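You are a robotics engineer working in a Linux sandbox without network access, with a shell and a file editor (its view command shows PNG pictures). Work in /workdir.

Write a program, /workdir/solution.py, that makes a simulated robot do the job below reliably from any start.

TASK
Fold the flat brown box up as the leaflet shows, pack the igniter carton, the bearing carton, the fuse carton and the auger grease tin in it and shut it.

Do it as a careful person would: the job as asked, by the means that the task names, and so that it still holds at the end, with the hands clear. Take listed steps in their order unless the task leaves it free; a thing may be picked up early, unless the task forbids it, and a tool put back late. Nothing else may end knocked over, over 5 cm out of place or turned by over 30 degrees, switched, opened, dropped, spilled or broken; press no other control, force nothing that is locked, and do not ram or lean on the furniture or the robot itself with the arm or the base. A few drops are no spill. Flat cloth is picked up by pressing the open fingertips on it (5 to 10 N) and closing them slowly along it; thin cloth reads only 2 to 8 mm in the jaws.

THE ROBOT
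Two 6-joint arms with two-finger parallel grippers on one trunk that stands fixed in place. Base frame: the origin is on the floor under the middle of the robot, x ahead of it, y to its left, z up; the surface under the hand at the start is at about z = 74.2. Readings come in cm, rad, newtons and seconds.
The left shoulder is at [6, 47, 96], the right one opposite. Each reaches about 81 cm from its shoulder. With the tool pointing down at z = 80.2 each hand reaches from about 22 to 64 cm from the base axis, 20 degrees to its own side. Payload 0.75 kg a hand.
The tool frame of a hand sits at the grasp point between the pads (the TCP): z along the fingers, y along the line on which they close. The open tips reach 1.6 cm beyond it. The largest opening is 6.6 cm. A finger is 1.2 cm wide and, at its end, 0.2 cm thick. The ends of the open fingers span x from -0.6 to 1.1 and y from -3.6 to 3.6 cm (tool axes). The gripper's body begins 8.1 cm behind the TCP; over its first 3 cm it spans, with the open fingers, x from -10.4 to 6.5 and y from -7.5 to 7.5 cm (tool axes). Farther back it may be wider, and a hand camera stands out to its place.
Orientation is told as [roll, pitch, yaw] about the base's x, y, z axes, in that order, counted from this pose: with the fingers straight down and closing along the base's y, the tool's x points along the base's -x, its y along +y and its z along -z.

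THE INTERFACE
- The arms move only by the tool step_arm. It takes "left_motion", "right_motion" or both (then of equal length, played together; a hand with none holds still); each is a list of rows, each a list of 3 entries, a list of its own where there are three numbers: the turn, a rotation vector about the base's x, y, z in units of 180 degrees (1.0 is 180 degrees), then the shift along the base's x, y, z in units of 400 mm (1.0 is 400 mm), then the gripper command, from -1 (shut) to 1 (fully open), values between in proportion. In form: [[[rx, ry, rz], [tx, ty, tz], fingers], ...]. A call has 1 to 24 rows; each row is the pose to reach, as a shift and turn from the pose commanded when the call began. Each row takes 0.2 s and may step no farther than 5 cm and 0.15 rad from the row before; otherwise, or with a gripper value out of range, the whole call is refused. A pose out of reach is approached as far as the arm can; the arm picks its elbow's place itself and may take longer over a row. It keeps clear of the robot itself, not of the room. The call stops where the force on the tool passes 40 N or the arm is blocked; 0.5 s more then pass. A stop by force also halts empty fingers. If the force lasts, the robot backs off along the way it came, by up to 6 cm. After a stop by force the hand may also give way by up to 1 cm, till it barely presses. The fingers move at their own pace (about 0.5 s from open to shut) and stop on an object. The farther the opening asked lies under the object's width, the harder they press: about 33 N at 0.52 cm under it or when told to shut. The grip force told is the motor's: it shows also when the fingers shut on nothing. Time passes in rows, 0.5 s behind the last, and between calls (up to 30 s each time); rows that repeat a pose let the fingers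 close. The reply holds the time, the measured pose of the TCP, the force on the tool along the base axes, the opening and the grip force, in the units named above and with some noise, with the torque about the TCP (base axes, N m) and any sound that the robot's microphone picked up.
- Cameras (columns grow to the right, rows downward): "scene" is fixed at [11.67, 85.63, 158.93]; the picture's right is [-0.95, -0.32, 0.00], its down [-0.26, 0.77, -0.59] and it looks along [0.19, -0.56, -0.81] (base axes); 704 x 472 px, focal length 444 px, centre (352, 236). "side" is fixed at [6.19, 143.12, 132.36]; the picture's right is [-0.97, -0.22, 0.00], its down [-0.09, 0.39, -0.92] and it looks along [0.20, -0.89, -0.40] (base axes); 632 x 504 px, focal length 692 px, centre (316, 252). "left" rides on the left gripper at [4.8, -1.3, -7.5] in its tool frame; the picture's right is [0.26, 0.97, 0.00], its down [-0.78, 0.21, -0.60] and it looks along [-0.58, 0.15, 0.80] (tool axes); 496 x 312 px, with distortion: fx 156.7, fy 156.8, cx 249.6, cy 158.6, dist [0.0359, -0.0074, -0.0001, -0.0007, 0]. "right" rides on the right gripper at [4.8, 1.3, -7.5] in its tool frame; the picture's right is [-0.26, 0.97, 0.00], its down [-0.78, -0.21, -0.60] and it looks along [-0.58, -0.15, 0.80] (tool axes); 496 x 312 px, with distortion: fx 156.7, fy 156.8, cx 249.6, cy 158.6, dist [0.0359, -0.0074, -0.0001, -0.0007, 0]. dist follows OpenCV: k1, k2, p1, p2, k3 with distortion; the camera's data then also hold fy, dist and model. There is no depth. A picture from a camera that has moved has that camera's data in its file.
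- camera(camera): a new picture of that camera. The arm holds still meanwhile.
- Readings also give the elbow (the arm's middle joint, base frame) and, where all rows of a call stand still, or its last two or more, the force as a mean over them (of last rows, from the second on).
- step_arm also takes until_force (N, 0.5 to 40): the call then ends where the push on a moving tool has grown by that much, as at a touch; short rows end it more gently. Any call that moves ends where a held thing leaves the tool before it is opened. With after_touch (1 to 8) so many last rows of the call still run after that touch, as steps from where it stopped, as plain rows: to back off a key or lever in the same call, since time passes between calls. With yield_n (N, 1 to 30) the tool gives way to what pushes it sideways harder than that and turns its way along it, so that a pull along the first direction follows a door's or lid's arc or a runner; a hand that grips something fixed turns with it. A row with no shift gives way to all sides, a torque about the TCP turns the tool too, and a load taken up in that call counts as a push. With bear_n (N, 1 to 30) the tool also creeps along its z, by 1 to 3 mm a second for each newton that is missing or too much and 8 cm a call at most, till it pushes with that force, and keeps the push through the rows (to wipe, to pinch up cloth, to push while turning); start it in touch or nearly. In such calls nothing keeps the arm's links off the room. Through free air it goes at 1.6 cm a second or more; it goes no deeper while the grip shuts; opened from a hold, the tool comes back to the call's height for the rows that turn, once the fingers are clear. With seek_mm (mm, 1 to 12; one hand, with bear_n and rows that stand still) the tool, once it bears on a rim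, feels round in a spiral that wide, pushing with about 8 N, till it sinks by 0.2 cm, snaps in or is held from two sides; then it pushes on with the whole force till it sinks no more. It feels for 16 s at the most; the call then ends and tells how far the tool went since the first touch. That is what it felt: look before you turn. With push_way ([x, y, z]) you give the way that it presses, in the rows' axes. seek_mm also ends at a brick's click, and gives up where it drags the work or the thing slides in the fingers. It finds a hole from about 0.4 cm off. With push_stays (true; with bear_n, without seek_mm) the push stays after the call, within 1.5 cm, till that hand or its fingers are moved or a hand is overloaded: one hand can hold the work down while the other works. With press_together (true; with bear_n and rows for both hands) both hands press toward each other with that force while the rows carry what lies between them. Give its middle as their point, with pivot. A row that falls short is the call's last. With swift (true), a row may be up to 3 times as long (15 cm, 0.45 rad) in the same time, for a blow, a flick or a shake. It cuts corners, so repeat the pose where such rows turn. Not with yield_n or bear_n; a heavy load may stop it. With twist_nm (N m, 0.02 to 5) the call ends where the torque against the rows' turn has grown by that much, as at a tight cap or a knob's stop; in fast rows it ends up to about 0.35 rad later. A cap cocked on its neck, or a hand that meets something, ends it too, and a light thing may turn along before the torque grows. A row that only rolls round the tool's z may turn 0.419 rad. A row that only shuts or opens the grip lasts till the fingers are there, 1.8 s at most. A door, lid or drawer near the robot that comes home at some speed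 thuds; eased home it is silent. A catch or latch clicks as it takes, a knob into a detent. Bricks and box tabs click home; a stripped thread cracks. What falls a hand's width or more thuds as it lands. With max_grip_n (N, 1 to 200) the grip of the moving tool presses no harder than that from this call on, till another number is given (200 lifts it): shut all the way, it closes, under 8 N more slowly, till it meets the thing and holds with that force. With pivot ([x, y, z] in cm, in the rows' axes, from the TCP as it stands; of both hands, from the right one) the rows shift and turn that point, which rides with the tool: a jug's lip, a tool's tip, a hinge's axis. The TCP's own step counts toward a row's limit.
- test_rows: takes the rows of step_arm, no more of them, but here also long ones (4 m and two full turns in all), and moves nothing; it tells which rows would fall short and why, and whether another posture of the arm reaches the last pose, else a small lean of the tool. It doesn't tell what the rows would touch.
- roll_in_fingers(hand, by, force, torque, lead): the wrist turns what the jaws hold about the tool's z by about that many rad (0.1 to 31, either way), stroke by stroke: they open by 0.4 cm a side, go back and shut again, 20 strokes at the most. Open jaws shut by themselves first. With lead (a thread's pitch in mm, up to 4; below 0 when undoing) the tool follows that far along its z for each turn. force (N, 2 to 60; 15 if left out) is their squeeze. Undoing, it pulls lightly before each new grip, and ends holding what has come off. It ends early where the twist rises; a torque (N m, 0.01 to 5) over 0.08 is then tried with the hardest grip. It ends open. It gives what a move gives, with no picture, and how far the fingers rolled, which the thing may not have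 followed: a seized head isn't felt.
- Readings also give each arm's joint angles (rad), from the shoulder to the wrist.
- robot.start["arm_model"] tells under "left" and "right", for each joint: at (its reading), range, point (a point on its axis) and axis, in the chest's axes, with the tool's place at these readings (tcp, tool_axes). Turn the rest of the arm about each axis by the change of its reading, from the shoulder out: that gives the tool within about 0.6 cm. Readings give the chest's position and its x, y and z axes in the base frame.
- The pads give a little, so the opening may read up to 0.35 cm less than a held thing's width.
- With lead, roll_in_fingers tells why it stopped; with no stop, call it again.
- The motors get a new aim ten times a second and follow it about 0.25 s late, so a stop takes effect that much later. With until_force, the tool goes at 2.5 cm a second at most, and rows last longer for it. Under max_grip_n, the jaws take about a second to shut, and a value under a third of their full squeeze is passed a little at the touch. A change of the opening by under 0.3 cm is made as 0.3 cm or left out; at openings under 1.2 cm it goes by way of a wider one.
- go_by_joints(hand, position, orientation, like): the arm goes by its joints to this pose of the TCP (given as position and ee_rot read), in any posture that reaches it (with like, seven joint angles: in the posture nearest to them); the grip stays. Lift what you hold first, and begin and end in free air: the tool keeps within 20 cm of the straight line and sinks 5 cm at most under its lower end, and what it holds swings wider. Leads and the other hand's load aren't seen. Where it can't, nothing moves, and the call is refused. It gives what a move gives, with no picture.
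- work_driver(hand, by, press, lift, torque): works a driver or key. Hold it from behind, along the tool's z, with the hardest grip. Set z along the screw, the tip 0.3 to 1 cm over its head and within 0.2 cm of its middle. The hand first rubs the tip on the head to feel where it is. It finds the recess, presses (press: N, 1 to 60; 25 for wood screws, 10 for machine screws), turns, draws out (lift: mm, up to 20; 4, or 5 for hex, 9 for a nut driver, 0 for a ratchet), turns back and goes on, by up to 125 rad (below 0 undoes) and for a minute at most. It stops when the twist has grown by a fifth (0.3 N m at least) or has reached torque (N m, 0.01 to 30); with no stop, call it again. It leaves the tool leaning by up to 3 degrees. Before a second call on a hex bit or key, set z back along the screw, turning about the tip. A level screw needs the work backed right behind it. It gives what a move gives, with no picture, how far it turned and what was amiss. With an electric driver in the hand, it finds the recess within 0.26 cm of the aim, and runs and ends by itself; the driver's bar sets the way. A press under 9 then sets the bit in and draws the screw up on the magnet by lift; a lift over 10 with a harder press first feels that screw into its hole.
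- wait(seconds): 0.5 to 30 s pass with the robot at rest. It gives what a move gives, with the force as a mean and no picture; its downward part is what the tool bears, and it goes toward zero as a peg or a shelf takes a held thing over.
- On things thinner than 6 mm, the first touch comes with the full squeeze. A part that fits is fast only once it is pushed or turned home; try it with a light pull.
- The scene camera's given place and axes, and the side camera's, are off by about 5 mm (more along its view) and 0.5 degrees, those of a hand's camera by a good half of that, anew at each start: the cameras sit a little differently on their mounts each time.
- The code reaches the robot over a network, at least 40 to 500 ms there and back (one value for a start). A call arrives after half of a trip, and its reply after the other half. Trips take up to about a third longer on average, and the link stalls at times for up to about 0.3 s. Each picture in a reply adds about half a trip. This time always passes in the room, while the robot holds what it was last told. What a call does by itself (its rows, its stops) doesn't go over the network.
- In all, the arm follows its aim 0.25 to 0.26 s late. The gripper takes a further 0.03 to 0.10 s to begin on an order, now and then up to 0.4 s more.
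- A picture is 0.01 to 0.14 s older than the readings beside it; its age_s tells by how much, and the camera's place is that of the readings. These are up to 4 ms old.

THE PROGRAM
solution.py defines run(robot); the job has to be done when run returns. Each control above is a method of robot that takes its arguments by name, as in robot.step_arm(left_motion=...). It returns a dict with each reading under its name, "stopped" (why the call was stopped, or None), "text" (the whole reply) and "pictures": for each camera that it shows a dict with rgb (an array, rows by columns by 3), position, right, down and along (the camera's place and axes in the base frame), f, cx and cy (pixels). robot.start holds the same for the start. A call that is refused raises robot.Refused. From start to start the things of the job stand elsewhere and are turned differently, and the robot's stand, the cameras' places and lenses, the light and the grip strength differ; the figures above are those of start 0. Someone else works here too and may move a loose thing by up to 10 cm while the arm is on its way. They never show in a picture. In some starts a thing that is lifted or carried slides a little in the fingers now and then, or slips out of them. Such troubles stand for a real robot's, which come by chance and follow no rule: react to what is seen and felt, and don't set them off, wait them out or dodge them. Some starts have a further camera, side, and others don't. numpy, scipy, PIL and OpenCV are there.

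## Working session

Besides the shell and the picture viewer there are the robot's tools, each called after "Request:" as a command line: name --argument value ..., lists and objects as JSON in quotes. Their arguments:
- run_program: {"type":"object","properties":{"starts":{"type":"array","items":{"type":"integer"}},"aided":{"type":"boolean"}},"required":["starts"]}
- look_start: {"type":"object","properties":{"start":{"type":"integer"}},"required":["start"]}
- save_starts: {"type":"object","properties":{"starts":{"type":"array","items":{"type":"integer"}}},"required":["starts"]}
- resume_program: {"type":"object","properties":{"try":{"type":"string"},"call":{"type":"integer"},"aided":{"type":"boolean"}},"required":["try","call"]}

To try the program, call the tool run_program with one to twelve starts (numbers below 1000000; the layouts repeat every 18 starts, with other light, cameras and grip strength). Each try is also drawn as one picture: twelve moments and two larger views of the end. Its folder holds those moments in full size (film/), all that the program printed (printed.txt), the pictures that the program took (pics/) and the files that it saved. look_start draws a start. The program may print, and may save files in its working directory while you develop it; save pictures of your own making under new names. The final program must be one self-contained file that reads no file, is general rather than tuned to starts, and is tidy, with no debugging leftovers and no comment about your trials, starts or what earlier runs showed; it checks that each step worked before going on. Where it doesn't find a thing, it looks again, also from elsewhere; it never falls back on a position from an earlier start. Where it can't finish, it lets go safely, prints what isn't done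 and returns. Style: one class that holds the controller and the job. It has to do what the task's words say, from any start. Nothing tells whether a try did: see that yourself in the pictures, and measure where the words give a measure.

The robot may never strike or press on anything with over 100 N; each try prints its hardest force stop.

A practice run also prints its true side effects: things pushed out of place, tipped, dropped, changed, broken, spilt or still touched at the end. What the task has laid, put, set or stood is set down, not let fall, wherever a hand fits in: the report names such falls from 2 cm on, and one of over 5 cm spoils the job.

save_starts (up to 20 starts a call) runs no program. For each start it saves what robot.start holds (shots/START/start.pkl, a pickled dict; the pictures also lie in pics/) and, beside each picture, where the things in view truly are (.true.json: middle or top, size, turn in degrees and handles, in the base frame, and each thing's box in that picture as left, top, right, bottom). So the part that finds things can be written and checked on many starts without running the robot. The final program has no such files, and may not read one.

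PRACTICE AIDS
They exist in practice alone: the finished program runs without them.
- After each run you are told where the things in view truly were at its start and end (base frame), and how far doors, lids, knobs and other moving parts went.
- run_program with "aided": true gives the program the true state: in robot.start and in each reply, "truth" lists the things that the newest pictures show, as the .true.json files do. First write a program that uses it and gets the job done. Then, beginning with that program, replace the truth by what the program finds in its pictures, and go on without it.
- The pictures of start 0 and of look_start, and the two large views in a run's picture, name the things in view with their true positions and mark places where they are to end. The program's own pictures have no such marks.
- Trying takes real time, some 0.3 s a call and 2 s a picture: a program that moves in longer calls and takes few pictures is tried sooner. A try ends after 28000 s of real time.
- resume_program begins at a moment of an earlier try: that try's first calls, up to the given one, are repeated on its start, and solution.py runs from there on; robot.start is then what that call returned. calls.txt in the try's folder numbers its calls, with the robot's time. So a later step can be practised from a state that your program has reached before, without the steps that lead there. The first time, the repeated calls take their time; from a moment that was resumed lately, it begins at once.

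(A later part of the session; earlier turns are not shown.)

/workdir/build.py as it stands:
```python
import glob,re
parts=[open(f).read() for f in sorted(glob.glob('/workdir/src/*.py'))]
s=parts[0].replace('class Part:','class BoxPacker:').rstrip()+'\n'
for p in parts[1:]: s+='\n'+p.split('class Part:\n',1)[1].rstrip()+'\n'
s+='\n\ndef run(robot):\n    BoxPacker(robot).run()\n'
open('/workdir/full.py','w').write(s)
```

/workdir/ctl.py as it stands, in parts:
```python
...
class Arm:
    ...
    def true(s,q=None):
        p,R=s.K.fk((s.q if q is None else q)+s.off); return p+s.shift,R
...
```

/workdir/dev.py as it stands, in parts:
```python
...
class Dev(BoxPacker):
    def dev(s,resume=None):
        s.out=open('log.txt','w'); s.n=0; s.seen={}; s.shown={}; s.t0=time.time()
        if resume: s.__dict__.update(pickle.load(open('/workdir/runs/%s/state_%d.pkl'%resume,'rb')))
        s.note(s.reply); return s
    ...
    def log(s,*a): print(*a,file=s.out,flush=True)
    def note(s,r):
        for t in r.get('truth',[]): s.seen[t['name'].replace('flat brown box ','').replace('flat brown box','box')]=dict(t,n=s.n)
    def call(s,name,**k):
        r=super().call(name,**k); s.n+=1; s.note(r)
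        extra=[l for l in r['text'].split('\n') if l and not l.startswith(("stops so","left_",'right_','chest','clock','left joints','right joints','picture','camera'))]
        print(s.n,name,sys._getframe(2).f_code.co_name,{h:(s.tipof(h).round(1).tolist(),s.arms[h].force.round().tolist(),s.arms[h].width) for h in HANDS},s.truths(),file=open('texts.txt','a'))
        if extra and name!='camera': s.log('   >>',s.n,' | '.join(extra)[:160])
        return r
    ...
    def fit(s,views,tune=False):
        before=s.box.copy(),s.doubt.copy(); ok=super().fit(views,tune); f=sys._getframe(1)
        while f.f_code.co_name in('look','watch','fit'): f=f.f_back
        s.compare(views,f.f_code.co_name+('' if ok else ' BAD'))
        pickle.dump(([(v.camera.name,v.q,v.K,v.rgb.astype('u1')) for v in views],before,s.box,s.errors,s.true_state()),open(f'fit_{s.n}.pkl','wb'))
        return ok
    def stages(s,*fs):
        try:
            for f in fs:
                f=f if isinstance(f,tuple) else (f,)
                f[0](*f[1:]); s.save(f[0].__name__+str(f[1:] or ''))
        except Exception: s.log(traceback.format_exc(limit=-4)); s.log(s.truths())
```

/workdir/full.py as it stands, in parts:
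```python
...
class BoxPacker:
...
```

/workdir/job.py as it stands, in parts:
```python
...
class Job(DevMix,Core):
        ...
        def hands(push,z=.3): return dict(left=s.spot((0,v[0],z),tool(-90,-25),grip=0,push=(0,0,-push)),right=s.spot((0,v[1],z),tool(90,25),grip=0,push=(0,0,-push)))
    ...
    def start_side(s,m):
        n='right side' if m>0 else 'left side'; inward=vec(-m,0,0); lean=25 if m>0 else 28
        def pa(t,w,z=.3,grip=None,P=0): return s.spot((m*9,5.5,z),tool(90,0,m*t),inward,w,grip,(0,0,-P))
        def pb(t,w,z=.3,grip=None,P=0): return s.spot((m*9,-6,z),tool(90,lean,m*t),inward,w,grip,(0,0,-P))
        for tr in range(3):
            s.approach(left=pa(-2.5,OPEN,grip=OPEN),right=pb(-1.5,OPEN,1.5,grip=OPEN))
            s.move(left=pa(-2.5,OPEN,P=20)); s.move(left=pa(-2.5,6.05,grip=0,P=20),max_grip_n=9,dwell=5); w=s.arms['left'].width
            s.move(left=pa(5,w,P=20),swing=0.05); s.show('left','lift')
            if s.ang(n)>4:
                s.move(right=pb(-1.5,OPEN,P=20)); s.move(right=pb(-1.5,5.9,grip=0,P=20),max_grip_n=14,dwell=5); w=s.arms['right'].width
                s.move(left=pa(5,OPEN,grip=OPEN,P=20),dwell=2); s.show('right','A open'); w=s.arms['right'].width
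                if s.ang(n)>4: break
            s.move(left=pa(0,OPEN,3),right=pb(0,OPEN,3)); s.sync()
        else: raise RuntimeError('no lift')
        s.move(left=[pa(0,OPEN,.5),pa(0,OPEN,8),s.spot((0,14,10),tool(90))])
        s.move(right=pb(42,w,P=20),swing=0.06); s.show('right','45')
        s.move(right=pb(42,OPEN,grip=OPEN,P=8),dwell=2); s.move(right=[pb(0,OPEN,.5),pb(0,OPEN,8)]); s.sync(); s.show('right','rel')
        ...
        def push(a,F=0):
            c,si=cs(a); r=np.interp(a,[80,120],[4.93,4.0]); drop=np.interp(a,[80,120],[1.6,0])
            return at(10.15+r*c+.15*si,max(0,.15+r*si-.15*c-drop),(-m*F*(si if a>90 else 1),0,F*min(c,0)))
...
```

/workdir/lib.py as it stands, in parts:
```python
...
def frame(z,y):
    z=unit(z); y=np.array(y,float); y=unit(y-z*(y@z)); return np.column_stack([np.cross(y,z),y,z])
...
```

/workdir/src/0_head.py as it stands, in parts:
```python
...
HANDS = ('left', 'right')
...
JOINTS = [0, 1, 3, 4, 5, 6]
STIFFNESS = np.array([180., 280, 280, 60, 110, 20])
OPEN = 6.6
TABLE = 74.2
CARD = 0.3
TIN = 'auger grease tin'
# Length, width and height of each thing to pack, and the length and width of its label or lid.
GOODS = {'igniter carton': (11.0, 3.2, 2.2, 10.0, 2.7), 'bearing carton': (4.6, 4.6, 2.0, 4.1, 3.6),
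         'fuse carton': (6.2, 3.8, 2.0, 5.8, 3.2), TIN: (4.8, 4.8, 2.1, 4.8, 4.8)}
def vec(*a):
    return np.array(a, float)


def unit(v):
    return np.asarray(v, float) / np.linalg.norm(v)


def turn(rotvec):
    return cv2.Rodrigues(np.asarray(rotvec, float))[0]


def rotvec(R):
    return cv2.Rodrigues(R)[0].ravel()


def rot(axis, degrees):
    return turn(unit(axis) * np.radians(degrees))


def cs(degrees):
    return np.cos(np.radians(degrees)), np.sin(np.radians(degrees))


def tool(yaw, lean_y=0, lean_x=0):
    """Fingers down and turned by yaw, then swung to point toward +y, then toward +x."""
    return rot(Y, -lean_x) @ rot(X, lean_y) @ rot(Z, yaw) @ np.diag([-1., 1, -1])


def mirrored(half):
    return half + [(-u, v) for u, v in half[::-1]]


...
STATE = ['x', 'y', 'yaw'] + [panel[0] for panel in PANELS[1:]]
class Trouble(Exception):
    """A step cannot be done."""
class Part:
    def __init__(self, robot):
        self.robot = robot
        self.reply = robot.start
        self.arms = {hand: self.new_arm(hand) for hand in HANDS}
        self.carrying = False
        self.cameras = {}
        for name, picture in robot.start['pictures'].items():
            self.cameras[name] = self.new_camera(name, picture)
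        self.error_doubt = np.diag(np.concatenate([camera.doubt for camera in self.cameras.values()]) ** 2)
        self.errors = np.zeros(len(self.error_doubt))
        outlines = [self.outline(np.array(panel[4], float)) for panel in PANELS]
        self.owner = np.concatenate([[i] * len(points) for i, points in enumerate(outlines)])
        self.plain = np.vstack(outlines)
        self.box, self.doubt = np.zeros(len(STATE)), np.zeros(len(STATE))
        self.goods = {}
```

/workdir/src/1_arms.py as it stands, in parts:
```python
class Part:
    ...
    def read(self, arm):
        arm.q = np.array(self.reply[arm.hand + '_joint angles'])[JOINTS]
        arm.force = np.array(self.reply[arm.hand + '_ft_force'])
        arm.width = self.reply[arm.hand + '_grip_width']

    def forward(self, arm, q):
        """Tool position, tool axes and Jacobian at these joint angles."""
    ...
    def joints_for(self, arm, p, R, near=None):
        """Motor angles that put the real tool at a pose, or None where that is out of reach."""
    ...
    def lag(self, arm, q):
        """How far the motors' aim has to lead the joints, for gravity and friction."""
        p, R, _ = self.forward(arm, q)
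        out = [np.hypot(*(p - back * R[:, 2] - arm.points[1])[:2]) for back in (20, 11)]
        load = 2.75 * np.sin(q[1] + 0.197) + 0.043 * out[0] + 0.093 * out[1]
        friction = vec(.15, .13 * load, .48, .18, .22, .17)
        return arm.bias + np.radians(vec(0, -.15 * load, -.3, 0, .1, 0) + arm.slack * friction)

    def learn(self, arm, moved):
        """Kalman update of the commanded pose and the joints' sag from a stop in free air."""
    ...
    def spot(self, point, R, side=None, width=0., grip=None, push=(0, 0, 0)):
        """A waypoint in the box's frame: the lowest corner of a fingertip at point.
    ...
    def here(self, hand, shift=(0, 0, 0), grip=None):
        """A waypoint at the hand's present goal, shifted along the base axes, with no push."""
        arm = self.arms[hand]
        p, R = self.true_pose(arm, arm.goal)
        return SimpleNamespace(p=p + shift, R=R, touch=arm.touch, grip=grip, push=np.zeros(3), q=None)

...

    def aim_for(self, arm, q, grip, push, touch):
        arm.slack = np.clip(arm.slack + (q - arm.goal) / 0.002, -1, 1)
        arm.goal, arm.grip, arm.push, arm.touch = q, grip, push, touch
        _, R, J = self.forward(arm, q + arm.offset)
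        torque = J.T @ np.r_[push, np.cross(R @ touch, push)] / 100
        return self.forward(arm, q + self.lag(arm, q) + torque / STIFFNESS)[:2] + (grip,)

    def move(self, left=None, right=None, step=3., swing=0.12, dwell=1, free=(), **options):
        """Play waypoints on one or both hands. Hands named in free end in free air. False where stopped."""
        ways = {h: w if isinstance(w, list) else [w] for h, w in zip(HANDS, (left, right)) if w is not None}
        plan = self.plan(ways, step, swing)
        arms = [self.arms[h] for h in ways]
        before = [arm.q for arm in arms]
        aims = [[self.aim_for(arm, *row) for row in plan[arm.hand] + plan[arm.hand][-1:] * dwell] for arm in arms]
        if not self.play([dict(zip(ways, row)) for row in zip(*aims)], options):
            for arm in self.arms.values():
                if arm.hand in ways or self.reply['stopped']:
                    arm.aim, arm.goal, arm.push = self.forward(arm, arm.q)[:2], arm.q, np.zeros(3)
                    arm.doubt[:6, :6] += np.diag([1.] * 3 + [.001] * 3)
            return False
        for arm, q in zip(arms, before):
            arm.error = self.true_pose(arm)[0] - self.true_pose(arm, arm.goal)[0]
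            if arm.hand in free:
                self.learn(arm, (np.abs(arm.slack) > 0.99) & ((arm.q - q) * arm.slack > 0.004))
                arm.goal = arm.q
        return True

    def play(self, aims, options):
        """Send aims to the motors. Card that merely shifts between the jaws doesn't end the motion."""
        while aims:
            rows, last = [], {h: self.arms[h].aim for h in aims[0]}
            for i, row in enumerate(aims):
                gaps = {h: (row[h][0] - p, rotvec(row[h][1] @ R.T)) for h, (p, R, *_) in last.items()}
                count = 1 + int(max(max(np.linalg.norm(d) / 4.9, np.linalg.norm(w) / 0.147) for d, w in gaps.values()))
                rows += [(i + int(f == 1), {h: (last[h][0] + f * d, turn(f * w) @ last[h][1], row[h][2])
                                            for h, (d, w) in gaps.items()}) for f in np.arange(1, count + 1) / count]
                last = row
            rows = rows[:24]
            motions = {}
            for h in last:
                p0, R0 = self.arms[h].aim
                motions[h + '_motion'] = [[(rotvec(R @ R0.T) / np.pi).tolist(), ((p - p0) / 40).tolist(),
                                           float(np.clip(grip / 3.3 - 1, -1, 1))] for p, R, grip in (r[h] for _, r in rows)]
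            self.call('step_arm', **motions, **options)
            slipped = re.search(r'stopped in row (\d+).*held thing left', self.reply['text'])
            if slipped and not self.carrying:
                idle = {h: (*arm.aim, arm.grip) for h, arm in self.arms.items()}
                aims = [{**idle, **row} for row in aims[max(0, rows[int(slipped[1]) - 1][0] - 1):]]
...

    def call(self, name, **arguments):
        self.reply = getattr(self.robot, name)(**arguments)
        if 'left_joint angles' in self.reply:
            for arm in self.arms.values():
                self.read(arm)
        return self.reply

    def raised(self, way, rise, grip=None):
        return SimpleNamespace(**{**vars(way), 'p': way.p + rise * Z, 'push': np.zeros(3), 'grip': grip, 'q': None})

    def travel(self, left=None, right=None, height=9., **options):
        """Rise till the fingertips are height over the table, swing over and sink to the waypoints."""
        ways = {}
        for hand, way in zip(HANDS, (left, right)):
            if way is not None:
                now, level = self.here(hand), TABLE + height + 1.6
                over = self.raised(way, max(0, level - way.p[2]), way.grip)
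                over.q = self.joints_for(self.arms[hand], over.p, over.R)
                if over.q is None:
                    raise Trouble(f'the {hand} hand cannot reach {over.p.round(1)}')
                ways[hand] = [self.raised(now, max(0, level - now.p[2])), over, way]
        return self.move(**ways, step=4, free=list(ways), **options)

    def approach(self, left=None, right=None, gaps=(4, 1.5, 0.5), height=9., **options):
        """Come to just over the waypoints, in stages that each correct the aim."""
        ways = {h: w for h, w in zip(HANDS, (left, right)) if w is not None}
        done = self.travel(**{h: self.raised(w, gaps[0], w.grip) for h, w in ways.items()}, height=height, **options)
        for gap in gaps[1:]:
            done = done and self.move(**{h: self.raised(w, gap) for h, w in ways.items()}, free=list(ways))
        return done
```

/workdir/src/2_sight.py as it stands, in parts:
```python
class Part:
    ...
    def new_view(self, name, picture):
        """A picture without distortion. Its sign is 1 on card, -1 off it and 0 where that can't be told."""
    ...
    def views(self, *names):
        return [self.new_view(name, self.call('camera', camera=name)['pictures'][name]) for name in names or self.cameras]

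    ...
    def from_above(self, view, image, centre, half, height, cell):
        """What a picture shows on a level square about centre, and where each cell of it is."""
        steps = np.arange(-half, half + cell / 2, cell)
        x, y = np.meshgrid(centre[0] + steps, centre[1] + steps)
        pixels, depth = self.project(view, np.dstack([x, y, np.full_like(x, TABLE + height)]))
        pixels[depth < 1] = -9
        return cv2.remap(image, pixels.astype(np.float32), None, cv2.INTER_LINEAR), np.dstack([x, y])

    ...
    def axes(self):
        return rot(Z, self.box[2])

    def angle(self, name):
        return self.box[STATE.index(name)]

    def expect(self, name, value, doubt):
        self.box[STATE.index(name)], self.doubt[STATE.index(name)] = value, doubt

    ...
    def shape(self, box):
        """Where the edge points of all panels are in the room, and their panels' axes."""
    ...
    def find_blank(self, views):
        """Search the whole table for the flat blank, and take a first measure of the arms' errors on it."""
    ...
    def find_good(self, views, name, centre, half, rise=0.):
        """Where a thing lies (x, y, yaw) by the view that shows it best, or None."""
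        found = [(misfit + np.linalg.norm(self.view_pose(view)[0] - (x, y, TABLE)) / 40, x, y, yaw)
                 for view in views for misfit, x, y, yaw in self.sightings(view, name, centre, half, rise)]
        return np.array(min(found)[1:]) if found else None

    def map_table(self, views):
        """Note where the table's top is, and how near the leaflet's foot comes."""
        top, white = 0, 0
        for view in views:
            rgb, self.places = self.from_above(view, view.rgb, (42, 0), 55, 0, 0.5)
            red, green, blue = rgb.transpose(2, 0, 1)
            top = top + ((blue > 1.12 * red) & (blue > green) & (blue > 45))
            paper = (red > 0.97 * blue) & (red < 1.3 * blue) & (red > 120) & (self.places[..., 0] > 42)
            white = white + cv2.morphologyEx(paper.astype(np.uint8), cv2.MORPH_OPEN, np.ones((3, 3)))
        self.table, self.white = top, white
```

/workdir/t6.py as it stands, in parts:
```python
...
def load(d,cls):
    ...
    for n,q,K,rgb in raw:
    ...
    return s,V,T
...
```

```bash
cd /workdir && python3 - <<'E'
s=open('src/1_arms.py').read()
i=s.index('    def move(self'); j=s.index('    def call(self')
s=s[:i]+'''    def move(self, left=None, right=None, step=3., swing=0.12, dwell=1, free=(), **options):
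        """Play waypoints on one or both hands. Hands named in free end in free air."""
        ways = {h: w if isinstance(w, list) else [w] for h, w in zip(HANDS, (left, right)) if w is not None}
        plan = self.plan(ways, step, swing)
        arms = [self.arms[h] for h in ways]
        before = [arm.q for arm in arms]
        aims = [[self.aim_for(arm, *row) for row in plan[arm.hand] + plan[arm.hand][-1:] * dwell] for arm in arms]
        self.play([dict(zip(ways, row)) for row in zip(*aims)], options)
        for arm, q in zip(arms, before):
            if arm.hand in free:
                self.learn(arm, (np.abs(arm.slack) > 0.99) & ((arm.q - q) * arm.slack > 0.004))
                arm.goal = arm.q

    def play(self, aims, options):
        """Send aims to the motors. Card that merely shifts between the jaws doesn't end the motion."""
        while aims:
            rows, last = [], {h: self.arms[h].aim for h in aims[0]}
            for i, row in enumerate(aims):
                gaps = {h: (row[h][0] - p, rotvec(row[h][1] @ R.T)) for h, (p, R, *_) in last.items()}
                count = 1 + int(max(max(np.linalg.norm(d) / 4.9, np.linalg.norm(w) / 0.147) for d, w in gaps.values()))
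                rows += [(i + int(f == 1), {h: (last[h][0] + f * d, turn(f * w) @ last[h][1], row[h][2])
                                            for h, (d, w) in gaps.items()}) for f in np.arange(1, count + 1) / count]
                last = row
            rows = rows[:24]
            motions = {}
            for h in last:
                p0, R0 = self.arms[h].aim
                motions[h + '_motion'] = [[(rotvec(R @ R0.T) / np.pi).tolist(), ((p - p0) / 40).tolist(),
                                           float(np.clip(grip / 3.3 - 1, -1, 1))] for p, R, grip in (r[h] for _, r in rows)]
            text = self.call('step_arm', **motions, **options)['text']
            slipped = re.search(r'stopped in row (\\d+).*held thing left', text)
            short = [float(cm) + 15 * float(rad) for cm, rad in re.findall(r'short by ([\\d.]+) cm and ([\\d.]+) rad', text)]
            if self.reply['stopped']:
                for arm in self.arms.values():
                    arm.aim = self.forward(arm, arm.q)[:2]
                    arm.doubt[:6, :6] += np.diag([.05] * 3 + [.0001] * 3)
                if not slipped or self.carrying:
                    for arm in self.arms.values():
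                        arm.goal, arm.push = arm.q, np.zeros(3)
                    raise Trouble(self.reply['stopped'])
                idle = {h: (*self.forward(arm, self.motor_angles(arm))[:2], arm.grip) for h, arm in self.arms.items()}
                aims = [{**idle, **row} for row in aims[max(0, rows[int(slipped[1]) - 1][0] - 1):]]
                continue
            for h, (p, R, _) in rows[-1][1].items():
                self.arms[h].aim = (p, R)
                self.arms[h].doubt[:6, :6] += bool(short) * np.diag([1.] * 3 + [.001] * 3)
            if max(short, default=0) > 1.5:
                for h in last:
                    self.arms[h].goal, self.arms[h].push = self.arms[h].q, np.zeros(3)
                raise Trouble('a hand fell short of its aim')
            aims = aims[rows[-1][0]:]

'''+s[j:]
i=s.index('    def aim_for'); j=s.index('    def move(self')
s=s[:i]+'''    def motor_angles(self, arm):
        """Where the motors have to aim for the arm to stand at its goal and exert its push."""
        _, R, J = self.forward(arm, arm.goal + arm.offset)
        torque = J.T @ np.r_[arm.push, np.cross(R @ arm.touch, arm.push)] / 100
        return arm.goal + self.lag(arm, arm.goal) + torque / STIFFNESS

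    def aim_for(self, arm, q, grip, push, touch):
        arm.slack = np.clip(arm.slack + (q - arm.goal) / 0.002, -1, 1)
        arm.goal, arm.grip, arm.push, arm.touch = q, grip, push, touch
        return self.forward(arm, self.motor_angles(arm))[:2] + (grip,)

'''+s[j:]
s=s.replace("        return self.move(**ways, step=4, free=list(ways), **options)","        self.move(**ways, step=4, swing=0.14, free=list(ways), **options)")
s=s.replace("        done = self.travel(","        self.travel(").replace("            done = done and self.move(","            self.move(").replace("        return done\n","")
s=s.replace("""    def call(self, name, **arguments):
        self.reply = getattr(self.robot, name)(**arguments)
""","""    def call(self, name, **arguments):
        self.reply = getattr(self.robot, name)(**arguments)
        self.clicks += str(self.reply.get('heard')).count('click')
""")
open('src/1_arms.py','w').write(s)
s=open('src/0_head.py').read().replace("        self.carrying = False\n","        self.carrying, self.clicks = False, 0\n"); open('src/0_head.py','w').write(s)
s=open('src/2_sight.py').read()
s=s[:s.index('    def map_table')]+'''    def map_table(self, views):
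        """Note the outlines of the table's top and of the leaflet's foot."""
        top, paper = 0, 0
        for view in views:
            rgb, places = self.from_above(view, view.rgb, (45, 0), 60, 0, 0.5)
            red, green, blue = rgb.transpose(2, 0, 1)
            top += 1 * ((blue > 1.08 * red) & (blue > 1.02 * green) & (blue > 60))
            paper += 1 * ((red > 0.97 * blue) & (red < 1.3 * blue) & (red > 120))

        def hull(mask):
            mask = cv2.morphologyEx(mask.astype(np.uint8), cv2.MORPH_OPEN, np.ones((7, 7)))
            contours = cv2.findContours(mask, cv2.RETR_EXTERNAL, cv2.CHAIN_APPROX_SIMPLE)[0]
            column, row = cv2.convexHull(max(contours, key=cv2.contourArea, default=np.int32([[[-1, -1]]])))[:, 0].T
            return places[row, column].astype(np.float32)

        self.table = hull(top > 1)
        self.leaflet = hull((paper > top) & (places[..., 0] > 42) & (places[..., 1] > -20) & (places[..., 1] < 55))

    def inside(self, polygon, points):
        """How far each point lies inside a polygon."""
        return np.array([cv2.pointPolygonTest(np.float32(polygon), (float(p[0]), float(p[1])), True) for p in points])
'''
open('src/2_sight.py','w').write(s)
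E
cat > src/3_goods.py <<'E'
class Part:
    # ---------------------------------------------------------------- looking about
    def aloft(self, x, y, height, yaw, lean_y=0, lean_x=0):
        """A waypoint for open fingertips, in the base frame."""
        R = tool(yaw, lean_y, lean_x)
        return SimpleNamespace(p=vec(x, y, TABLE + height) - 1.6 * R[:, 2], R=R, touch=1.6 * Z, grip=OPEN, push=np.zeros(3), q=None)

    def survey(self):
        """Find the blank, the goods and the table's top, and measure the arms' errors."""
        views = [self.new_view(name, picture) for name, picture in self.robot.start['pictures'].items()]
        for left, right in (((33, 24, 25, 0, 0, 5), (33, -18, 25, 0, 0, 5)), ((37, 30, 23, -90, -10), (38, -32, 23, 90)),
                            ((36, 20, 22, 60, -20, 5), (38, -13, 22, 90, 12)), ((30, 22, 22, -40, 10, 10), (33, -4, 21, -30, 30, 5))):
            self.travel(self.aloft(*left), self.aloft(*right))
            views += self.views(*HANDS)
        if not self.find_blank(views):
            raise Trouble('the flat box is not to be seen')
        self.map_table(views)
        for name in GOODS:
            self.goods[name] = self.find_good(views, name, (42, -15), 36)

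    def look(self, *hands, tune=False):
        """Fit the box's state to new pictures, taken with the named hands high over it."""
        for u, v, height in ((0, 0, 22), (4, 4, 26), (-4, -2, 24)):
            places = {'left': (self.box[0] + u, self.box[1] + 15 + v, height, 0, -15),
                      'right': (self.box[0] + u - 1, min(self.box[1] - 12 - v, -3), height, 0, 20)}
            if hands:
                self.travel(**{hand: self.aloft(min(places[hand][0], 41), *places[hand][1:]) for hand in hands})
            if self.fit(self.views(), tune):
                return
        raise Trouble('the box does not look as it should')

    def calibrate(self):
        """Measure the arms' errors on the flat blank, in postures like those of the work."""
        views = []
        for left, right in (((0, 18, 12, -90, -30), (0, -16, 12, 90, 28)), ((6, 12, 13, 90, -12), (7, -16, 11, 0, 30, 10)),
                            ((0, 22, 14, 0, -25), (-1, -9, 13, -90, 10)), ((2, 12, 12, -60, -50), (1, -14, 12, 20, 50)),
                            ((1, 27, 15, 150, 5, 15), (2, -14, 16, 150, 5, 15))):
            self.travel(*(self.aloft(self.box[0] + u, self.box[1] + v, *rest) for u, v, *rest in (left, right)))
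            views += self.views(*HANDS)
        self.fit(views, tune=True)

    # ---------------------------------------------------------------- handling the goods
    def footprint(self, name, pose):
        length, width = GOODS[name][:2]
        corners = [vec(*cs(a)) * length / 2 for a in range(0, 360, 30)] if name == TIN else np.array(
            mirrored([(length / 2, -width / 2), (length / 2, width / 2)]))
        return pose[:2] + corners @ rot(Z, pose[2])[:2, :2].T

    def gap_between(self, a, b):
        def rim(corners):
            return np.vstack([np.linspace(p, q, 5) for p, q in zip(corners, np.roll(corners, 1, 0))])
        return -max(self.inside(a, rim(b)).max(), self.inside(b, rim(a)).max())

    def hand_points(self, way, width):
        """Points on the outside of a hand's fingers, rail and cameras."""
        points = [(x * (0.6 + 0.32 * s), y * (width / 2 + out * (0.2 + 0.36 * s)), s)
                  for s in (0, 1, 2, 3, 4, 5, 7) for x in (-1, 0, 1) for y in (-1, 1) for out in (0, 1)]
        points += [(x, y, 9.3) for x in (-3, 3) for y in (-7.5, 0, 7.5)]
        points += [(x, y, s) for x, s in ((6.5, 8.5), (-7, 9.7), (-11.5, 11), (-11.5, 15)) for y in (-2.5, 2.5)]
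        return way.p + (np.array(points) * (1, 1, -1) + 1.6 * Z) @ way.R.T

    def has_room(self, way, width, name):
        """Whether a hand there is clear of the robot's stand, the leaflet, the box and the other goods."""
        points = self.hand_points(way, width)
        height = points[:, 2] - TABLE
        if np.any((points[:, 0] < 19.5) & (points[:, 0] * 2 < 50 - height) & (height > 3) & (height < 11)):
            return False
        if np.any(self.inside(self.leaflet, points) > 0.33 * height - 1) or height[84:].min() < 3:
            return False
        for other, pose in self.goods.items():
            if other != name and pose is not None and self.inside(self.footprint(other, pose), points[height < 2.5]).max() > -0.35:
                return False
        edges = self.shape(self.box)[0]
        edges = edges[edges[:, 2] > TABLE + 2]
        return not np.any((np.linalg.norm(edges[:, None, :2] - points[:, :2], axis=2) < 0.6) & (edges[:, None, 2] > points[:, 2] - 0.5))

    def hold_on(self, pose, twist, lean, rise):
        """The hand's pose about a thing that lies at pose, rise over the table."""
        R = rot(Z, pose[2] + twist) @ tool(0, 0, lean)
        p = vec(*pose[:2], TABLE + rise + 0.55 + 0.6 * abs(cs(lean)[1]) + 0.8 * cs(lean)[0]) - 0.8 * R[:, 2]
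        return SimpleNamespace(p=p, R=R, touch=1.6 * Z, grip=None, push=np.zeros(3), q=None)

    def holds(self, hand, name, pose, rise, slack, leans=(0, 12, -12, 22, -22, 32, -32, 40, -40)):
        """Ways for a hand to hold a thing that lies at pose: twist, lean and joint angles, the best first."""
        length, width = GOODS[name][:2]
        arm = self.arms[hand]
        for lean in leans:
            found = []
            for twist in range(0, 360, 20 if name == TIN else 90 if length == width else 180):
                way = self.hold_on(pose, twist, lean, rise)
                if np.hypot(*(way.p - 20 * way.R[:, 2] - arm.points[1])[:2]) > 55.5:
                    continue
                q = self.joints_for(arm, way.p, way.R)
                if q is not None and abs(q[5]) < 2.8 and self.has_room(way, min(OPEN, width + slack), name):
                    found.append((abs(q[5]) + 2 * abs(q[3]), twist, lean, q))
            yield from (hold[1:] for hold in sorted(found, key=lambda hold: hold[0]))

    def plan_transfer(self, hand, name, targets, rise):
        """Holds at the thing and at the first of targets that it can be brought to, or None."""
        takes = {}
        for twist, lean, q in self.holds(hand, name, self.goods[name], self.rise_at(self.goods[name]), 2):
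            takes.setdefault(lean, []).append((twist, q))
        for target in targets if takes else ():
            for twist, lean, q in self.holds(hand, name, target, rise, 0.9, takes):
                first, start = min(takes[lean], key=lambda take: abs(take[1][5] - q[5]))
                return SimpleNamespace(hand=hand, twist=first, lean=lean, target=target, place=self.hold_on(target, twist, lean, rise))

    def rise_at(self, pose):
        u, v = self.axes[:2, :2].T @ (pose[:2] - self.box[:2])
        return CARD if abs(u) < 10 and abs(v) < 9 else 0.

    def search_good(self, name):
        """Look for a thing from one place after another."""
        for place in ((36, -22, 24, 90, 5), (36, -8, 24, 90, 25), (38, -34, 24, 90, -5), (42, -18, 22, 0, 10, 20), (30, -18, 22, 0, 5)):
            self.travel(right=self.aloft(*place))
            self.goods[name] = self.find_good(self.views('right'), name, (42, -12), 38)
            if self.goods[name] is not None:
                return
        raise Trouble(f'the {name} is not to be seen')

    def transfer(self, name, choose, height):
        """Pick a thing up and set it down where choose(name) plans to, passing height over the table."""
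        width = GOODS[name][1]
        for _ in range(4):
            if self.goods[name] is None:
                self.search_good(name)
            plan, before = choose(name), self.goods[name]
            hand = plan.hand
            take = self.hold_on(before, plan.twist, plan.lean, 0)
            take.p = take.p - 8.5 * take.R[:, 2]
            self.travel(**{hand: self.raised(take, 0, OPEN)}, height=height, max_grip_n=GOODS_GRIP)
            now = self.goods[name] = self.find_good(self.views(hand), name, before, 17, self.rise_at(before))
            if now is None:
                continue
            turned = 0 if name == TIN else (now[2] - before[2] + 45) % 90 - 45
            if np.linalg.norm(now[:2] - before[:2]) < 1.2 and abs(turned) < 8:
                break
        else:
            raise Trouble(f'the {name} cannot be got hold of')
        take = self.hold_on(np.r_[now[:2], before[2] + turned], plan.twist, plan.lean, self.rise_at(now))
        self.move(**{hand: self.raised(take, 2.6, min(OPEN, width + 2))}, free=[hand])
        self.move(**{hand: take}, step=1.5, free=[hand])
        self.move(**{hand: self.raised(take, 0, 0)}, dwell=7)
        self.goods[name], self.carrying = None, True
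        try:
            if abs(self.arms[hand].width - width) > 0.6:
                raise Trouble(f'the {name} is not between the fingers')
            self.travel(**{hand: self.raised(plan.place, 1.2)}, height=height)
            self.move(**{hand: self.raised(plan.place, -0.1)}, step=0.5)
        finally:
            self.carrying = False
        self.move(**{hand: self.raised(plan.place, 0, min(OPEN, width + 0.9))}, dwell=3)
        self.move(**{hand: self.raised(plan.place, 4)}, step=1.5)
        away = self.raised(plan.place, 9, OPEN)
        self.move(**{hand: [self.raised(plan.place, 7), away]}, free=[hand])
        self.goods[name] = self.find_good(self.views(hand), name, plan.target, 12, self.rise_at(plan.target))

    def in_the_way(self, name, pose):
        return self.footprint(name, pose)[:, 1].max() > self.free_line or np.hypot(pose[0] - 6, pose[1] + 47) > 55

    def free_places(self, name, places):
        for gap in (3, 1.8):
            for place in places:
                corners = self.footprint(name, place)
                if self.inside(self.table, corners).min() > 0.8 and self.inside(self.leaflet, corners).max() < -3 and all(
                        self.gap_between(corners, self.footprint(other, pose)) > gap
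                        for other, pose in self.goods.items() if other != name and pose is not None):
                    yield place

    def plan_parking(self, name):
        """Plan to set a thing aside; out of the right hand's reach, the left turns it and brings it nearer."""
        yaws = (0, 90) if GOODS[name][0] > GOODS[name][1] else (0,)
        places = [vec(x, y, yaw) for x in range(26, 56) for y in np.arange(-42, -19., 1.5) for yaw in yaws]
        places = sorted((p for p in places if not self.in_the_way(name, p + Y)), key=lambda p: abs(p[0] - 30) + abs(p[1] + 27) - p[2] / 30)
        plan = self.plan_transfer('right', name, self.free_places(name, places), 0)
        if plan is None:
            places = [vec(x, y, 55) for x in range(28, 46, 2) for y in range(-10, 10, 2)]
            edges = self.shape(self.box)[0]
            places = [p for p in sorted(places, key=lambda p: p[0] + p[1]) if self.inside(self.footprint(name, p), edges[::3]).max() < -0.7]
            plan = self.plan_transfer('left', name, self.free_places(name, places), 0)
        if plan is None:
            raise Trouble(f'the {name} cannot be set aside')
        return plan

    def clear_the_table(self):
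        """Set aside whatever lies where the box will be folded."""
        for _ in range(10):
            for name in GOODS:
                if self.goods[name] is None:
                    self.search_good(name)
            names = sorted((name for name in GOODS if self.in_the_way(name, self.goods[name])), key=lambda name: self.goods[name][1])
            if not names:
                return
            try:
                self.transfer(names[0], self.plan_parking, 4.5)
            except Trouble:
                self.back_off()
            if self.arms['left'].grip and self.here('left').p[2] < TABLE + 16:
                self.travel(left=self.aloft(33, 24, 20, 0))
        raise Trouble('the table could not be cleared')

    def back_off(self):
        """Let go and lift both hands clear."""
        self.move(*(self.here(hand, grip=min(OPEN, self.arms[hand].width + 1.5)) for hand in HANDS), dwell=3)
        self.move(*(self.here(hand, -6 * self.here(hand).R[:, 2] + 2 * Z) for hand in HANDS), free=HANDS)
E
cat > src/4_sides.py <<'E'
class Part:
    # ---------------------------------------------------------------- shifting the box
    def station(self, x, y, yaw, clearance, box=None):
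        """The place nearest to x, y and yaw at which the box keeps clear of the leaflet."""
        points = self.shape(np.r_[0, 0, 0, (self.box if box is None else box)[3:]])[0]
        points = points[(points[:, 0] > 9) & (points[:, 2] < TABLE + 1)][::3]
        places = [vec(x + dx, y + dy, yaw + turned) for dx in np.arange(-3, 0.6, 0.25) for dy in (-4, -2, 0, 2, 4, 6) for turned in range(-10, 11, 2)]
        places.sort(key=lambda p: 4 * max(0, x - p[0] + 0.08 * abs(p[2] - yaw)) + np.abs(p - (x, y, yaw)) @ (1, 0.2, 0.05))
        for place in places:
            if self.inside(self.leaflet, points @ rot(Z, place[2]).T + place).max() < -clearance:
                return place
        return vec(x - 1, y, yaw)

    def reaches(self, hand, way):
        return self.joints_for(self.arms[hand], way.p, way.R) is not None

    def drag(self, place):
        """Slide the flat blank under the fingertips; the right hand joins in where it can reach."""
        def fingers(push, height=0.3):
            return {hand: self.spot((u, v, height), tool(-90 * e, -25 * e), grip=0, push=-push * Z)
                    for hand, e, v in (('left', 1, 6 if both else 0), ('right', -1, -12))[:1 + both]}

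        for _ in range(7):
            gap = place - self.box[:3]
            if np.all(np.abs(gap) < (0.7, 1.5, 3)):
                return
            u, both = np.clip(31 - self.box[0], 0, 5), True
            both = self.reaches('right', fingers(0, -1)['right'])
            self.approach(**fingers(0), gaps=(3, 0.7), max_grip_n=200)
            self.move(**fingers(6))
            start = self.box[:3].copy()
            self.box[:3] += np.r_[1.15 * gap[:2] + 0.3 * unit(gap[:2]), both * 1.3 * gap[2]]
            self.move(**fingers(6))
            self.move(**fingers(0, 4))
            self.box[:3], self.doubt[:3] = (place if both else np.r_[place[:2], start[2] / 2]), 1 + np.abs(gap) / 5 + (0, 0, 8 * (not both))
            self.look(*HANDS, tune=True)
        raise Trouble('the flat box does not slide into place')

    def carry(self, hand, hold, place):
        """Slide the box to a place by a wall, at the waypoint hold(grip)."""
        for _ in range(3):
            if np.all(np.abs(place - self.box[:3]) < (0.6, 1.2, 2.5)):
                return
            self.approach(**{hand: hold(3.5)}, gaps=(4, 0), height=7, max_grip_n=200)
            self.move(**{hand: hold(0)}, dwell=3)
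            self.box[:3] = place
            self.move(**{hand: hold(0)}, step=2)
            self.move(**{hand: hold(3)}, dwell=2)
            self.move(**{hand: self.raised(hold(3), 4)})
            self.look(*HANDS)

    def far_wall(self, grip, v=2, tilt=0, push=0):
        """The left hand's hold on the far side wall, which it may tilt up about the lid's end."""
        u = 10.15 + 2.8 / np.tan(np.radians(self.angle('far side')))
        return self.spot((u, v, 2.8 + 36.4 * np.tan(np.radians(tilt))), tool(90, -25 - tilt), grip=grip, push=-push * Z)

    # ---------------------------------------------------------------- the sides
    def break_side(self, end):
        """Lift a flat side off the table: the left hand pinches it up a little, the right gets under and bends it."""
        m = 1 if end == 'far' else -1

        def pinch(hand, tilt, width, height=0.3, grip=None, push=0):
            v, lean = (5.5, 0) if hand == 'left' else (-6, 26.5 - 1.5 * m)
            return {hand: self.spot((m * 9, v, height), tool(90, lean, m * tilt), -m * X, width, grip, -push * Z)}

        self.approach(**pinch('left', -2.5, OPEN, grip=OPEN), **pinch('right', -1.5, OPEN, 1.5, OPEN))
        self.move(**pinch('left', -2.5, OPEN, push=20))
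        self.move(**pinch('left', -2.5, 6.05, grip=0, push=20), max_grip_n=9, dwell=5)
        self.move(**pinch('left', 5, self.arms['left'].width, push=20), swing=0.05)
        self.move(**pinch('right', -1.5, OPEN, push=20))
        self.move(**pinch('right', -1.5, 5.9, grip=0, push=20), max_grip_n=14, dwell=5)
        self.move(**pinch('left', 5, OPEN, grip=OPEN, push=20), dwell=2)
        self.move(left=[pinch('left', 0, OPEN, height)['left'] for height in (0.5, 8)] + [self.spot((0, 14, 10), tool(90))])
        self.move(**pinch('right', 42, self.arms['right'].width, push=20), swing=0.06)
        self.move(**pinch('right', 42, OPEN, grip=OPEN, push=8), dwell=2)
        self.move(right=[pinch('right', 0, OPEN, height)['right'] for height in (0.5, 8)])
        self.expect(end + ' side', 18, 10)
        self.look(*HANDS)

    def sweep_side(self, end, top):
        """With the floor held down, bend a side over to the angle top and let it spring back."""
        m, start = 1 if end == 'far' else -1, self.angle(end + ' side')

        def hold(push):
            return self.spot((0, 5, 0.3), tool(-90, -35), grip=0, push=-push * Z)

        def finger(u, height, push=(0, 0, 0)):
            return self.spot((m * u, -4.5, height), tool(90, 28, m * np.interp(u, [10, 15], [0, 4])), m * X, OPEN, OPEN, push)

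        def bend(angle, push=0):
            (c, s), r, drop = cs(angle), np.interp(angle, [80, 120], [4.93, 4.0]), np.interp(angle, [80, 120], [1.6, 0])
            return finger(10.15 + r * c + 0.15 * s, max(0, 0.15 + r * s - 0.15 * c - drop),
                          (-m * push * (s if angle > 90 else 1), 0, push * min(c, 0)))

        c, s = cs(start)
        first = finger(11.35 + 4.93 * c, max(0, 4.93 * s - 1.8))
        self.approach(hold(0), first, gaps=(4, 1.5, 0.5), max_grip_n=200)
        self.move(hold(20), first)
        self.move(right=[first, bend(start, 6)], step=0.5)
        self.move(right=[bend(angle, 6) for angle in np.linspace(start, top, int(top - start) // 6 + 2)[1:]], step=0.7)
        self.call('wait', seconds=3)
        self.move(right=[bend(top), bend(top - 30), bend(120), finger(13, 7)])
        self.move(left=self.here('left', 3 * Z))
        self.expect(end + ' side', 85, 10)
        self.look(*HANDS)

    def fold_side(self, end):
        name = end + ' side'
        for _ in range(4):
            if self.angle(name) < 11:
                self.break_side(end)
        if self.angle(name) < 11:
            raise Trouble(f'the {name} does not come up')
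        self.sweep_side(end, 163)
E
cat > src/9_tail.py <<'E'
class Part:
    def prepare(self):
        self.survey()
        standing = np.where(np.equal(STATE, 'far side'), 90., 0)
        self.stations = {'far': self.station(32.5, 7.3, 0, 3), 'near': self.station(40.3, 5, 0, 0.7, standing)}
        self.free_line = min(-19, self.stations['near'][1] - 22.5)

    def run(self):
        self.prepare()
E
python3 - <<'E'
s=open('/workdir/src/0_head.py').read().replace("TIN = 'auger","GOODS_GRIP = 9\nTIN = 'auger"); open('/workdir/src/0_head.py','w').write(s)
E
cat > dry.py <<'E'
"""Dry run of solution.py on a purely kinematic stand-in: catches reach and Python errors, and near misses."""
import sys,pickle,os,json,glob
sys.path.insert(0,'/workdir')
from dev import *
N=sys.argv[1:] or ['4']
class Fake:
    class Refused(Exception): pass
    def __init__(f,n):
        f.start=pickle.load(open(f'/workdir/shots/{n}/start.pkl','rb')); f.t=0; f.T={}; f.n=n
        for p in sorted(glob.glob(f'/workdir/shots/{n}/pics/*.true.json')):
            for t in json.load(open(p))['things']: f.T[t['name']]=t
    def rep(f):
        r=dict(f.start); r['pictures']={}; r['text']=''; r['stopped']=None; r['clock']=round(f.t,1); r['truth']=[]; r['heard']='click, click'
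        for h,a in f.job.arms.items():
            q=np.zeros(7); q[JOINTS]=a.goal; r[h+'_joint angles']=q.tolist(); r[h+'_grip_width']=a.grip if a.grip>0 else f.hold
        return r
    hold=0
    def step_arm(f,**k):
        f.t+=.5+.2*max(len(v) for n,v in k.items() if n.endswith('motion'))
        if 'max_grip_n' in k and 'transfer' not in stack(): f.hold=5.9 if k['max_grip_n']<20 else .2
        return f.rep()
    def wait(f,seconds): f.t+=seconds; return f.rep()
def stack():
    f=sys._getframe(); o=[]
    while f: o.append(f.f_code.co_name); f=f.f_back
    return o
od=Dev.dev
def d(s,resume=None):
    F.job=s; od(s,resume); s.out=sys.stdout; s.lim={}; s.near={}; s.pics=0; s.dry=True
    if resume: s.reply=F.rep()
    return s
Dev.dev=d
def save(s,tag=''):
    print('==',tag,'calls',s.n,'pics',s.pics,'clock',round(F.t),*[h[0]+' j2<%d j3>%d j5>%d j4<%d j6<%d'%tuple(v) for h,v in s.lim.items()],{k:(round(v[0],1),v[1]) for k,v in s.near.items()} or ''); s.lim.clear(); s.near.clear()
Dev.save=save; Dev.learn=lambda *a:None
def views(s,*n): s.pics+=len(n) or 4; return []
Dev.views=views; Dev.fit=lambda s,*a,**k:True; Dev.borne_out=lambda *a:1.
def fb(s,v):
    t=F.T['flat brown box']; s.box[:3]=*t['centre'][:2],t['yaw']; F.pos={n:vec(*F.T[n]['centre'][:2],F.T[n]['yaw']) for n in GOODS}; return True
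Dev.find_blank=fb
def mt(s,v):
    lo=min(p[1] for p in F.pos.values()); lo=min(-30,lo-9); s.table=np.float32([(21,lo),(80,lo),(80,60),(21,60)])
    t=F.T.get('box leaflet',dict(centre=(80,20),yaw=-90)); s.leaflet=np.float32(np.array(mirrored([(21,-9.6),(21,9.6)]))@rot(Z,t['yaw'])[:2,:2].T+t['centre'][:2])
Dev.map_table=mt
def fg(s,v,name,centre,half,rise=0):
    f=sys._getframe(1)
    if f.f_code.co_name=='transfer':
        F.hold=GOODS[name][1]
        if half==12:
            p=f.f_locals['plan']; print('   ',name[:5],F.pos[name],'->',p.target,p.hand,p.lean); F.pos[name]=np.array(centre)
    return F.pos[name].copy()
Dev.find_good=fg
Dev.back_off=lambda s:(print(traceback.format_exc(limit=-2)),1/0)
om=BoxPacker.play
def play(s,aims,o):
    who=[n for n in stack()[2:] if n not in('travel','approach','look')][0]
    def note(k,v,lim):
        if v<lim and v<s.near.get(k,(99,))[0]: s.near[k]=(v,who)
    for row in aims:
        P={}
        for h,a in s.arms.items():
            p,R,g=row.get(h,(*a.aim,a.grip)); P[h]=s.hand_points(SimpleNamespace(p=p,R=R),max(g,0)); b=P[h][84:]
            P[h]=np.vstack([P[h],[p-R[:,2]*k+R@e for k in(12,16,20) for e in(3*X,-3*X,3*Y,-3*Y)]])
            if h in row:
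                if (b[:,2]<84.5).any(): note(h[0]+'stand',b[b[:,2]<84.5,0].min()-18,1)
                note(h[0]+'leaf',np.min(np.maximum(.36*(P[h][:,2]-TABLE)-s.inside(s.leaflet,P[h]),P[h][:,2]-101)) if hasattr(s,'leaflet') else 9,1.5)
        note('hands',np.linalg.norm(P['left'][:,None]-P['right'],axis=2).min(),4)
    return om(s,aims,o)
Dev.play=play
of=BoxPacker.aim_for
def af(s,arm,q,*a):
    d=np.degrees(q); v=s.lim.get(arm.hand,[-99,999,999,0,0]); s.lim[arm.hand]=[max(v[0],d[1]),min(v[1],d[2]),min(v[2],d[4]),max(v[3],abs(d[3])),max(v[4],abs(d[5]))]
    return of(s,arm,q,*a)
Dev.aim_for=af
os.makedirs('/tmp/dry',exist_ok=True); os.chdir('/tmp/dry')
import solution
for n in N:
    print('START',n); F=Fake(n); solution.run(F)
E
cat > solution.py <<'E'
import sys; sys.path.insert(0,'/workdir')
from dev import *
def run(robot):
    s=Dev(robot).dev()
    s.stages(s.prepare,s.clear_the_table)
    s.log(s.stations)
E
python3 build.py; time python3 dry.py $(seq 0 17) | grep -v '== prepare' | cut -c1-220
```

```text
START 0
    beari [ 33.6 -17.2   5. ] -> [ 30.  -25.5   0. ] right 0
    auger [47.9 -8.9 30. ] -> [ 38.  -25.5   0. ] right 12
Traceback (most recent call last):
  File "/workdir/full.py", line 729, in transfer
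    plan, before = choose(name), self.goods[name]
                   ~~~~~~^^^^^^
  File "/workdir/full.py", line 784, in plan_parking
    raise Trouble(f'the {name} cannot be set aside')
full.Trouble: the igniter carton cannot be set aside

Traceback (most recent call last):
  File "/workdir/full.py", line 797, in clear_the_table
    self.transfer(names[0], self.plan_parking, 4.5)
    ~~~~~~~~~~~~~^^^^^^^^^^^^^^^^^^^^^^^^^^^^^^^^^^
  File "/workdir/full.py", line 729, in transfer
    plan, before = choose(name), self.goods[name]
                   ~~~~~~^^^^^^
  File "/workdir/full.py", line 784, in plan_parking
    raise Trouble(f'the {name} cannot be set aside')
full.Trouble: the igniter carton cannot be set aside

During handling of the above exception, another exception occurred:

Traceback (most recent call last):
  File "/workdir/dev.py", line 55, in stages
    f[0](*f[1:]); s.save(f[0].__name__+str(f[1:] or ''))
    ~~~~^^^^^^^^
  File "/workdir/full.py", line 799, in clear_the_table
    self.back_off()
    ~~~~~~~~~~~~~^^
  File "/workdir/dry.py", line 53, in <lambda>
    Dev.back_off=lambda s:(print(traceback.format_exc(limit=-2)),1/0)
                                                                 ~^~
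ZeroDivisionError: division by zero


{'far': array([32.5,  7.3,  0. ]), 'near': array([40.3,  5. ,  0. ])}
START 1
    beari [ 59.5 -22.8 119. ] -> [ 28. -27.   0.] right 12
    fuse  [  44.1  -19.2 -176. ] -> [ 29. -36.  90.] right 0
== clear_the_table calls 23 pics 12 clock 51 r j2<53 j3>62 j5>18 j4<28 j6<147 
{'far': array([32.5,  7.3,  0. ]), 'near': array([40.3,  5. ,  0. ])}
START 2
    ignit [ 37.6 -15.4 122. ] -> [ 30. -27.   0.] right 0
    beari [ 24.6 -11.  -21. ] -> [ 41.  -25.5   0. ] right 12
    fuse  [25.6  0.9 69. ] -> [ 28. -10.  55.] left 40
    fuse  [ 28. -10.  55.] -> [ 49.  -25.5  90. ] right 0
    auger [44.5  2.8 21. ] -> [ 28. -10.  55.] left 22
    auger [ 28. -10.  55.] -> [ 28. -10.  55.] left 22
    auger [ 28. -10.  55.] -> [ 28. -10.  55.] left 22
    auger [ 28. -10.  55.] -> [ 28. -10.  55.] left 22
    auger [ 28. -10.  55.] -> [ 28. -10.  55.] left 22
    auger [ 28. -10.  55.] -> [ 28. -10.  55.] left 22
Traceback (most recent call last):
  File "/workdir/dev.py", line 55, in stages
    f[0](*f[1:]); s.save(f[0].__name__+str(f[1:] or ''))
    ~~~~^^^^^^^^
  File "/workdir/full.py", line 802, in clear_the_table
    raise Trouble('the table could not be cleared')
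full.Trouble: the table could not be cleared


{'far': array([32.5,  7.3,  0. ]), 'near': array([40.3,  5. ,  0. ])}
START 3
    fuse  [ 35.3 -20.1 176. ] -> [ 30.  -25.5  90. ] right 0
    ignit [ 33.7  -7.4 100. ] -> [ 41. -27.   0.] right 0
    beari [ 23.4  -6.1 -85. ] -> [ 52.  -25.5   0. ] right 12
    auger [ 44.   -5.2 112. ] -> [ 28. -10.  55.] left 32
    auger [ 28. -10.  55.] -> [ 28. -10.  55.] left 22
    auger [ 28. -10.  55.] -> [ 28. -10.  55.] left 22
    auger [ 28. -10.  55.] -> [ 28. -10.  55.] left 22
    auger [ 28. -10.  55.] -> [ 28. -10.  55.] left 22
    auger [ 28. -10.  55.] -> [ 28. -10.  55.] left 22
    auger [ 28. -10.  55.] -> [ 28. -10.  55.] left 22
Traceback (most recent call last):
  File "/workdir/dev.py", line 55, in stages
    f[0](*f[1:]); s.save(f[0].__name__+str(f[1:] or ''))
    ~~~~^^^^^^^^
  File "/workdir/full.py", line 802, in clear_the_table
    raise Trouble('the table could not be cleared')
full.Trouble: the table could not be cleared


{'far': array([33. , 13.3, -6. ]), 'near': array([39.3, 11. , -4. ])}
START 4
    ignit [ 39.6 -16.9 -72. ] -> [ 29. -27.  90.] right 0
    auger [ 53.1 -12.3 -42. ] -> [ 45. -30.   0.] right 12
== clear_the_table calls 22 pics 12 clock 47 r j2<52 j3>63 j5>26 j4<20 j6<69 
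{'far': array([32.5,  7.3,  0. ]), 'near': array([40.3,  5. ,  0. ])}
START 5
    beari [ 51.8 -13.1  29. ] -> [ 30.  -25.5   0. ] right 12
    fuse  [27.9 -6.9 99. ] -> [ 38.  -25.5  90. ] right 0
    auger [ 50.7  -1.7 -59. ] -> [ 46.  -25.5   0. ] right 32
    ignit [ 39.   -0.2 118. ] -> [28. -8. 55.] left 22
    ignit [28. -8. 55.] -> [ 28. -10.  55.] left 40
    ignit [ 28. -10.  55.] -> [ 28. -10.  55.] left 40
    ignit [ 28. -10.  55.] -> [ 28. -10.  55.] left 40
    ignit [ 28. -10.  55.] -> [ 28. -10.  55.] left 40
    ignit [ 28. -10.  55.] -> [ 28. -10.  55.] left 40
    ignit [ 28. -10.  55.] -> [ 28. -10.  55.] left 40
Traceback (most recent call last):
  File "/workdir/dev.py", line 55, in stages
    f[0](*f[1:]); s.save(f[0].__name__+str(f[1:] or ''))
    ~~~~^^^^^^^^
  File "/workdir/full.py", line 802, in clear_the_table
    raise Trouble('the table could not be cleared')
full.Trouble: the table could not be cleared


{'far': array([32.5,  7.3,  0. ]), 'near': array([40.3,  5. ,  0. ])}
START 6
    fuse  [ 47.2 -16.6 105. ] -> [ 30.  -25.5  90. ] right 0
    beari [54.3 -9.2 97. ] -> [ 38.  -25.5   0. ] right 22
    ignit [  28.8   -9.  -131. ] -> [ 49. -27.   0.] right 0
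    auger [45.  -8.5 15. ] -> [ 28. -10.  55.] left 40
    auger [ 28. -10.  55.] -> [ 28. -10.  55.] left 22
    auger [ 28. -10.  55.] -> [ 28. -10.  55.] left 22
    auger [ 28. -10.  55.] -> [ 28. -10.  55.] left 22
    auger [ 28. -10.  55.] -> [ 28. -10.  55.] left 22
    auger [ 28. -10.  55.] -> [ 28. -10.  55.] left 22
    auger [ 28. -10.  55.] -> [ 28. -10.  55.] left 22
Traceback (most recent call last):
  File "/workdir/dev.py", line 55, in stages
    f[0](*f[1:]); s.save(f[0].__name__+str(f[1:] or ''))
    ~~~~^^^^^^^^
  File "/workdir/full.py", line 802, in clear_the_table
    raise Trouble('the table could not be cleared')
full.Trouble: the table could not be cleared


{'far': array([32.5,  7.3,  0. ]), 'near': array([40.3,  5. ,  0. ])}
START 7
    beari [ 33.1 -21.1 -47. ] -> [ 30. -27.   0.] right 0
    auger [ 39.  -10.4  59. ] -> [ 38.  -25.5   0. ] right 0
    ignit [ 30.9  -3.2 -84. ] -> [ 49. -27.   0.] right 0
    fuse  [42.  -1.7 94. ] -> [ 28. -10.  55.] left 40
    fuse  [ 28. -10.  55.] -> [ 28. -10.  55.] left 40
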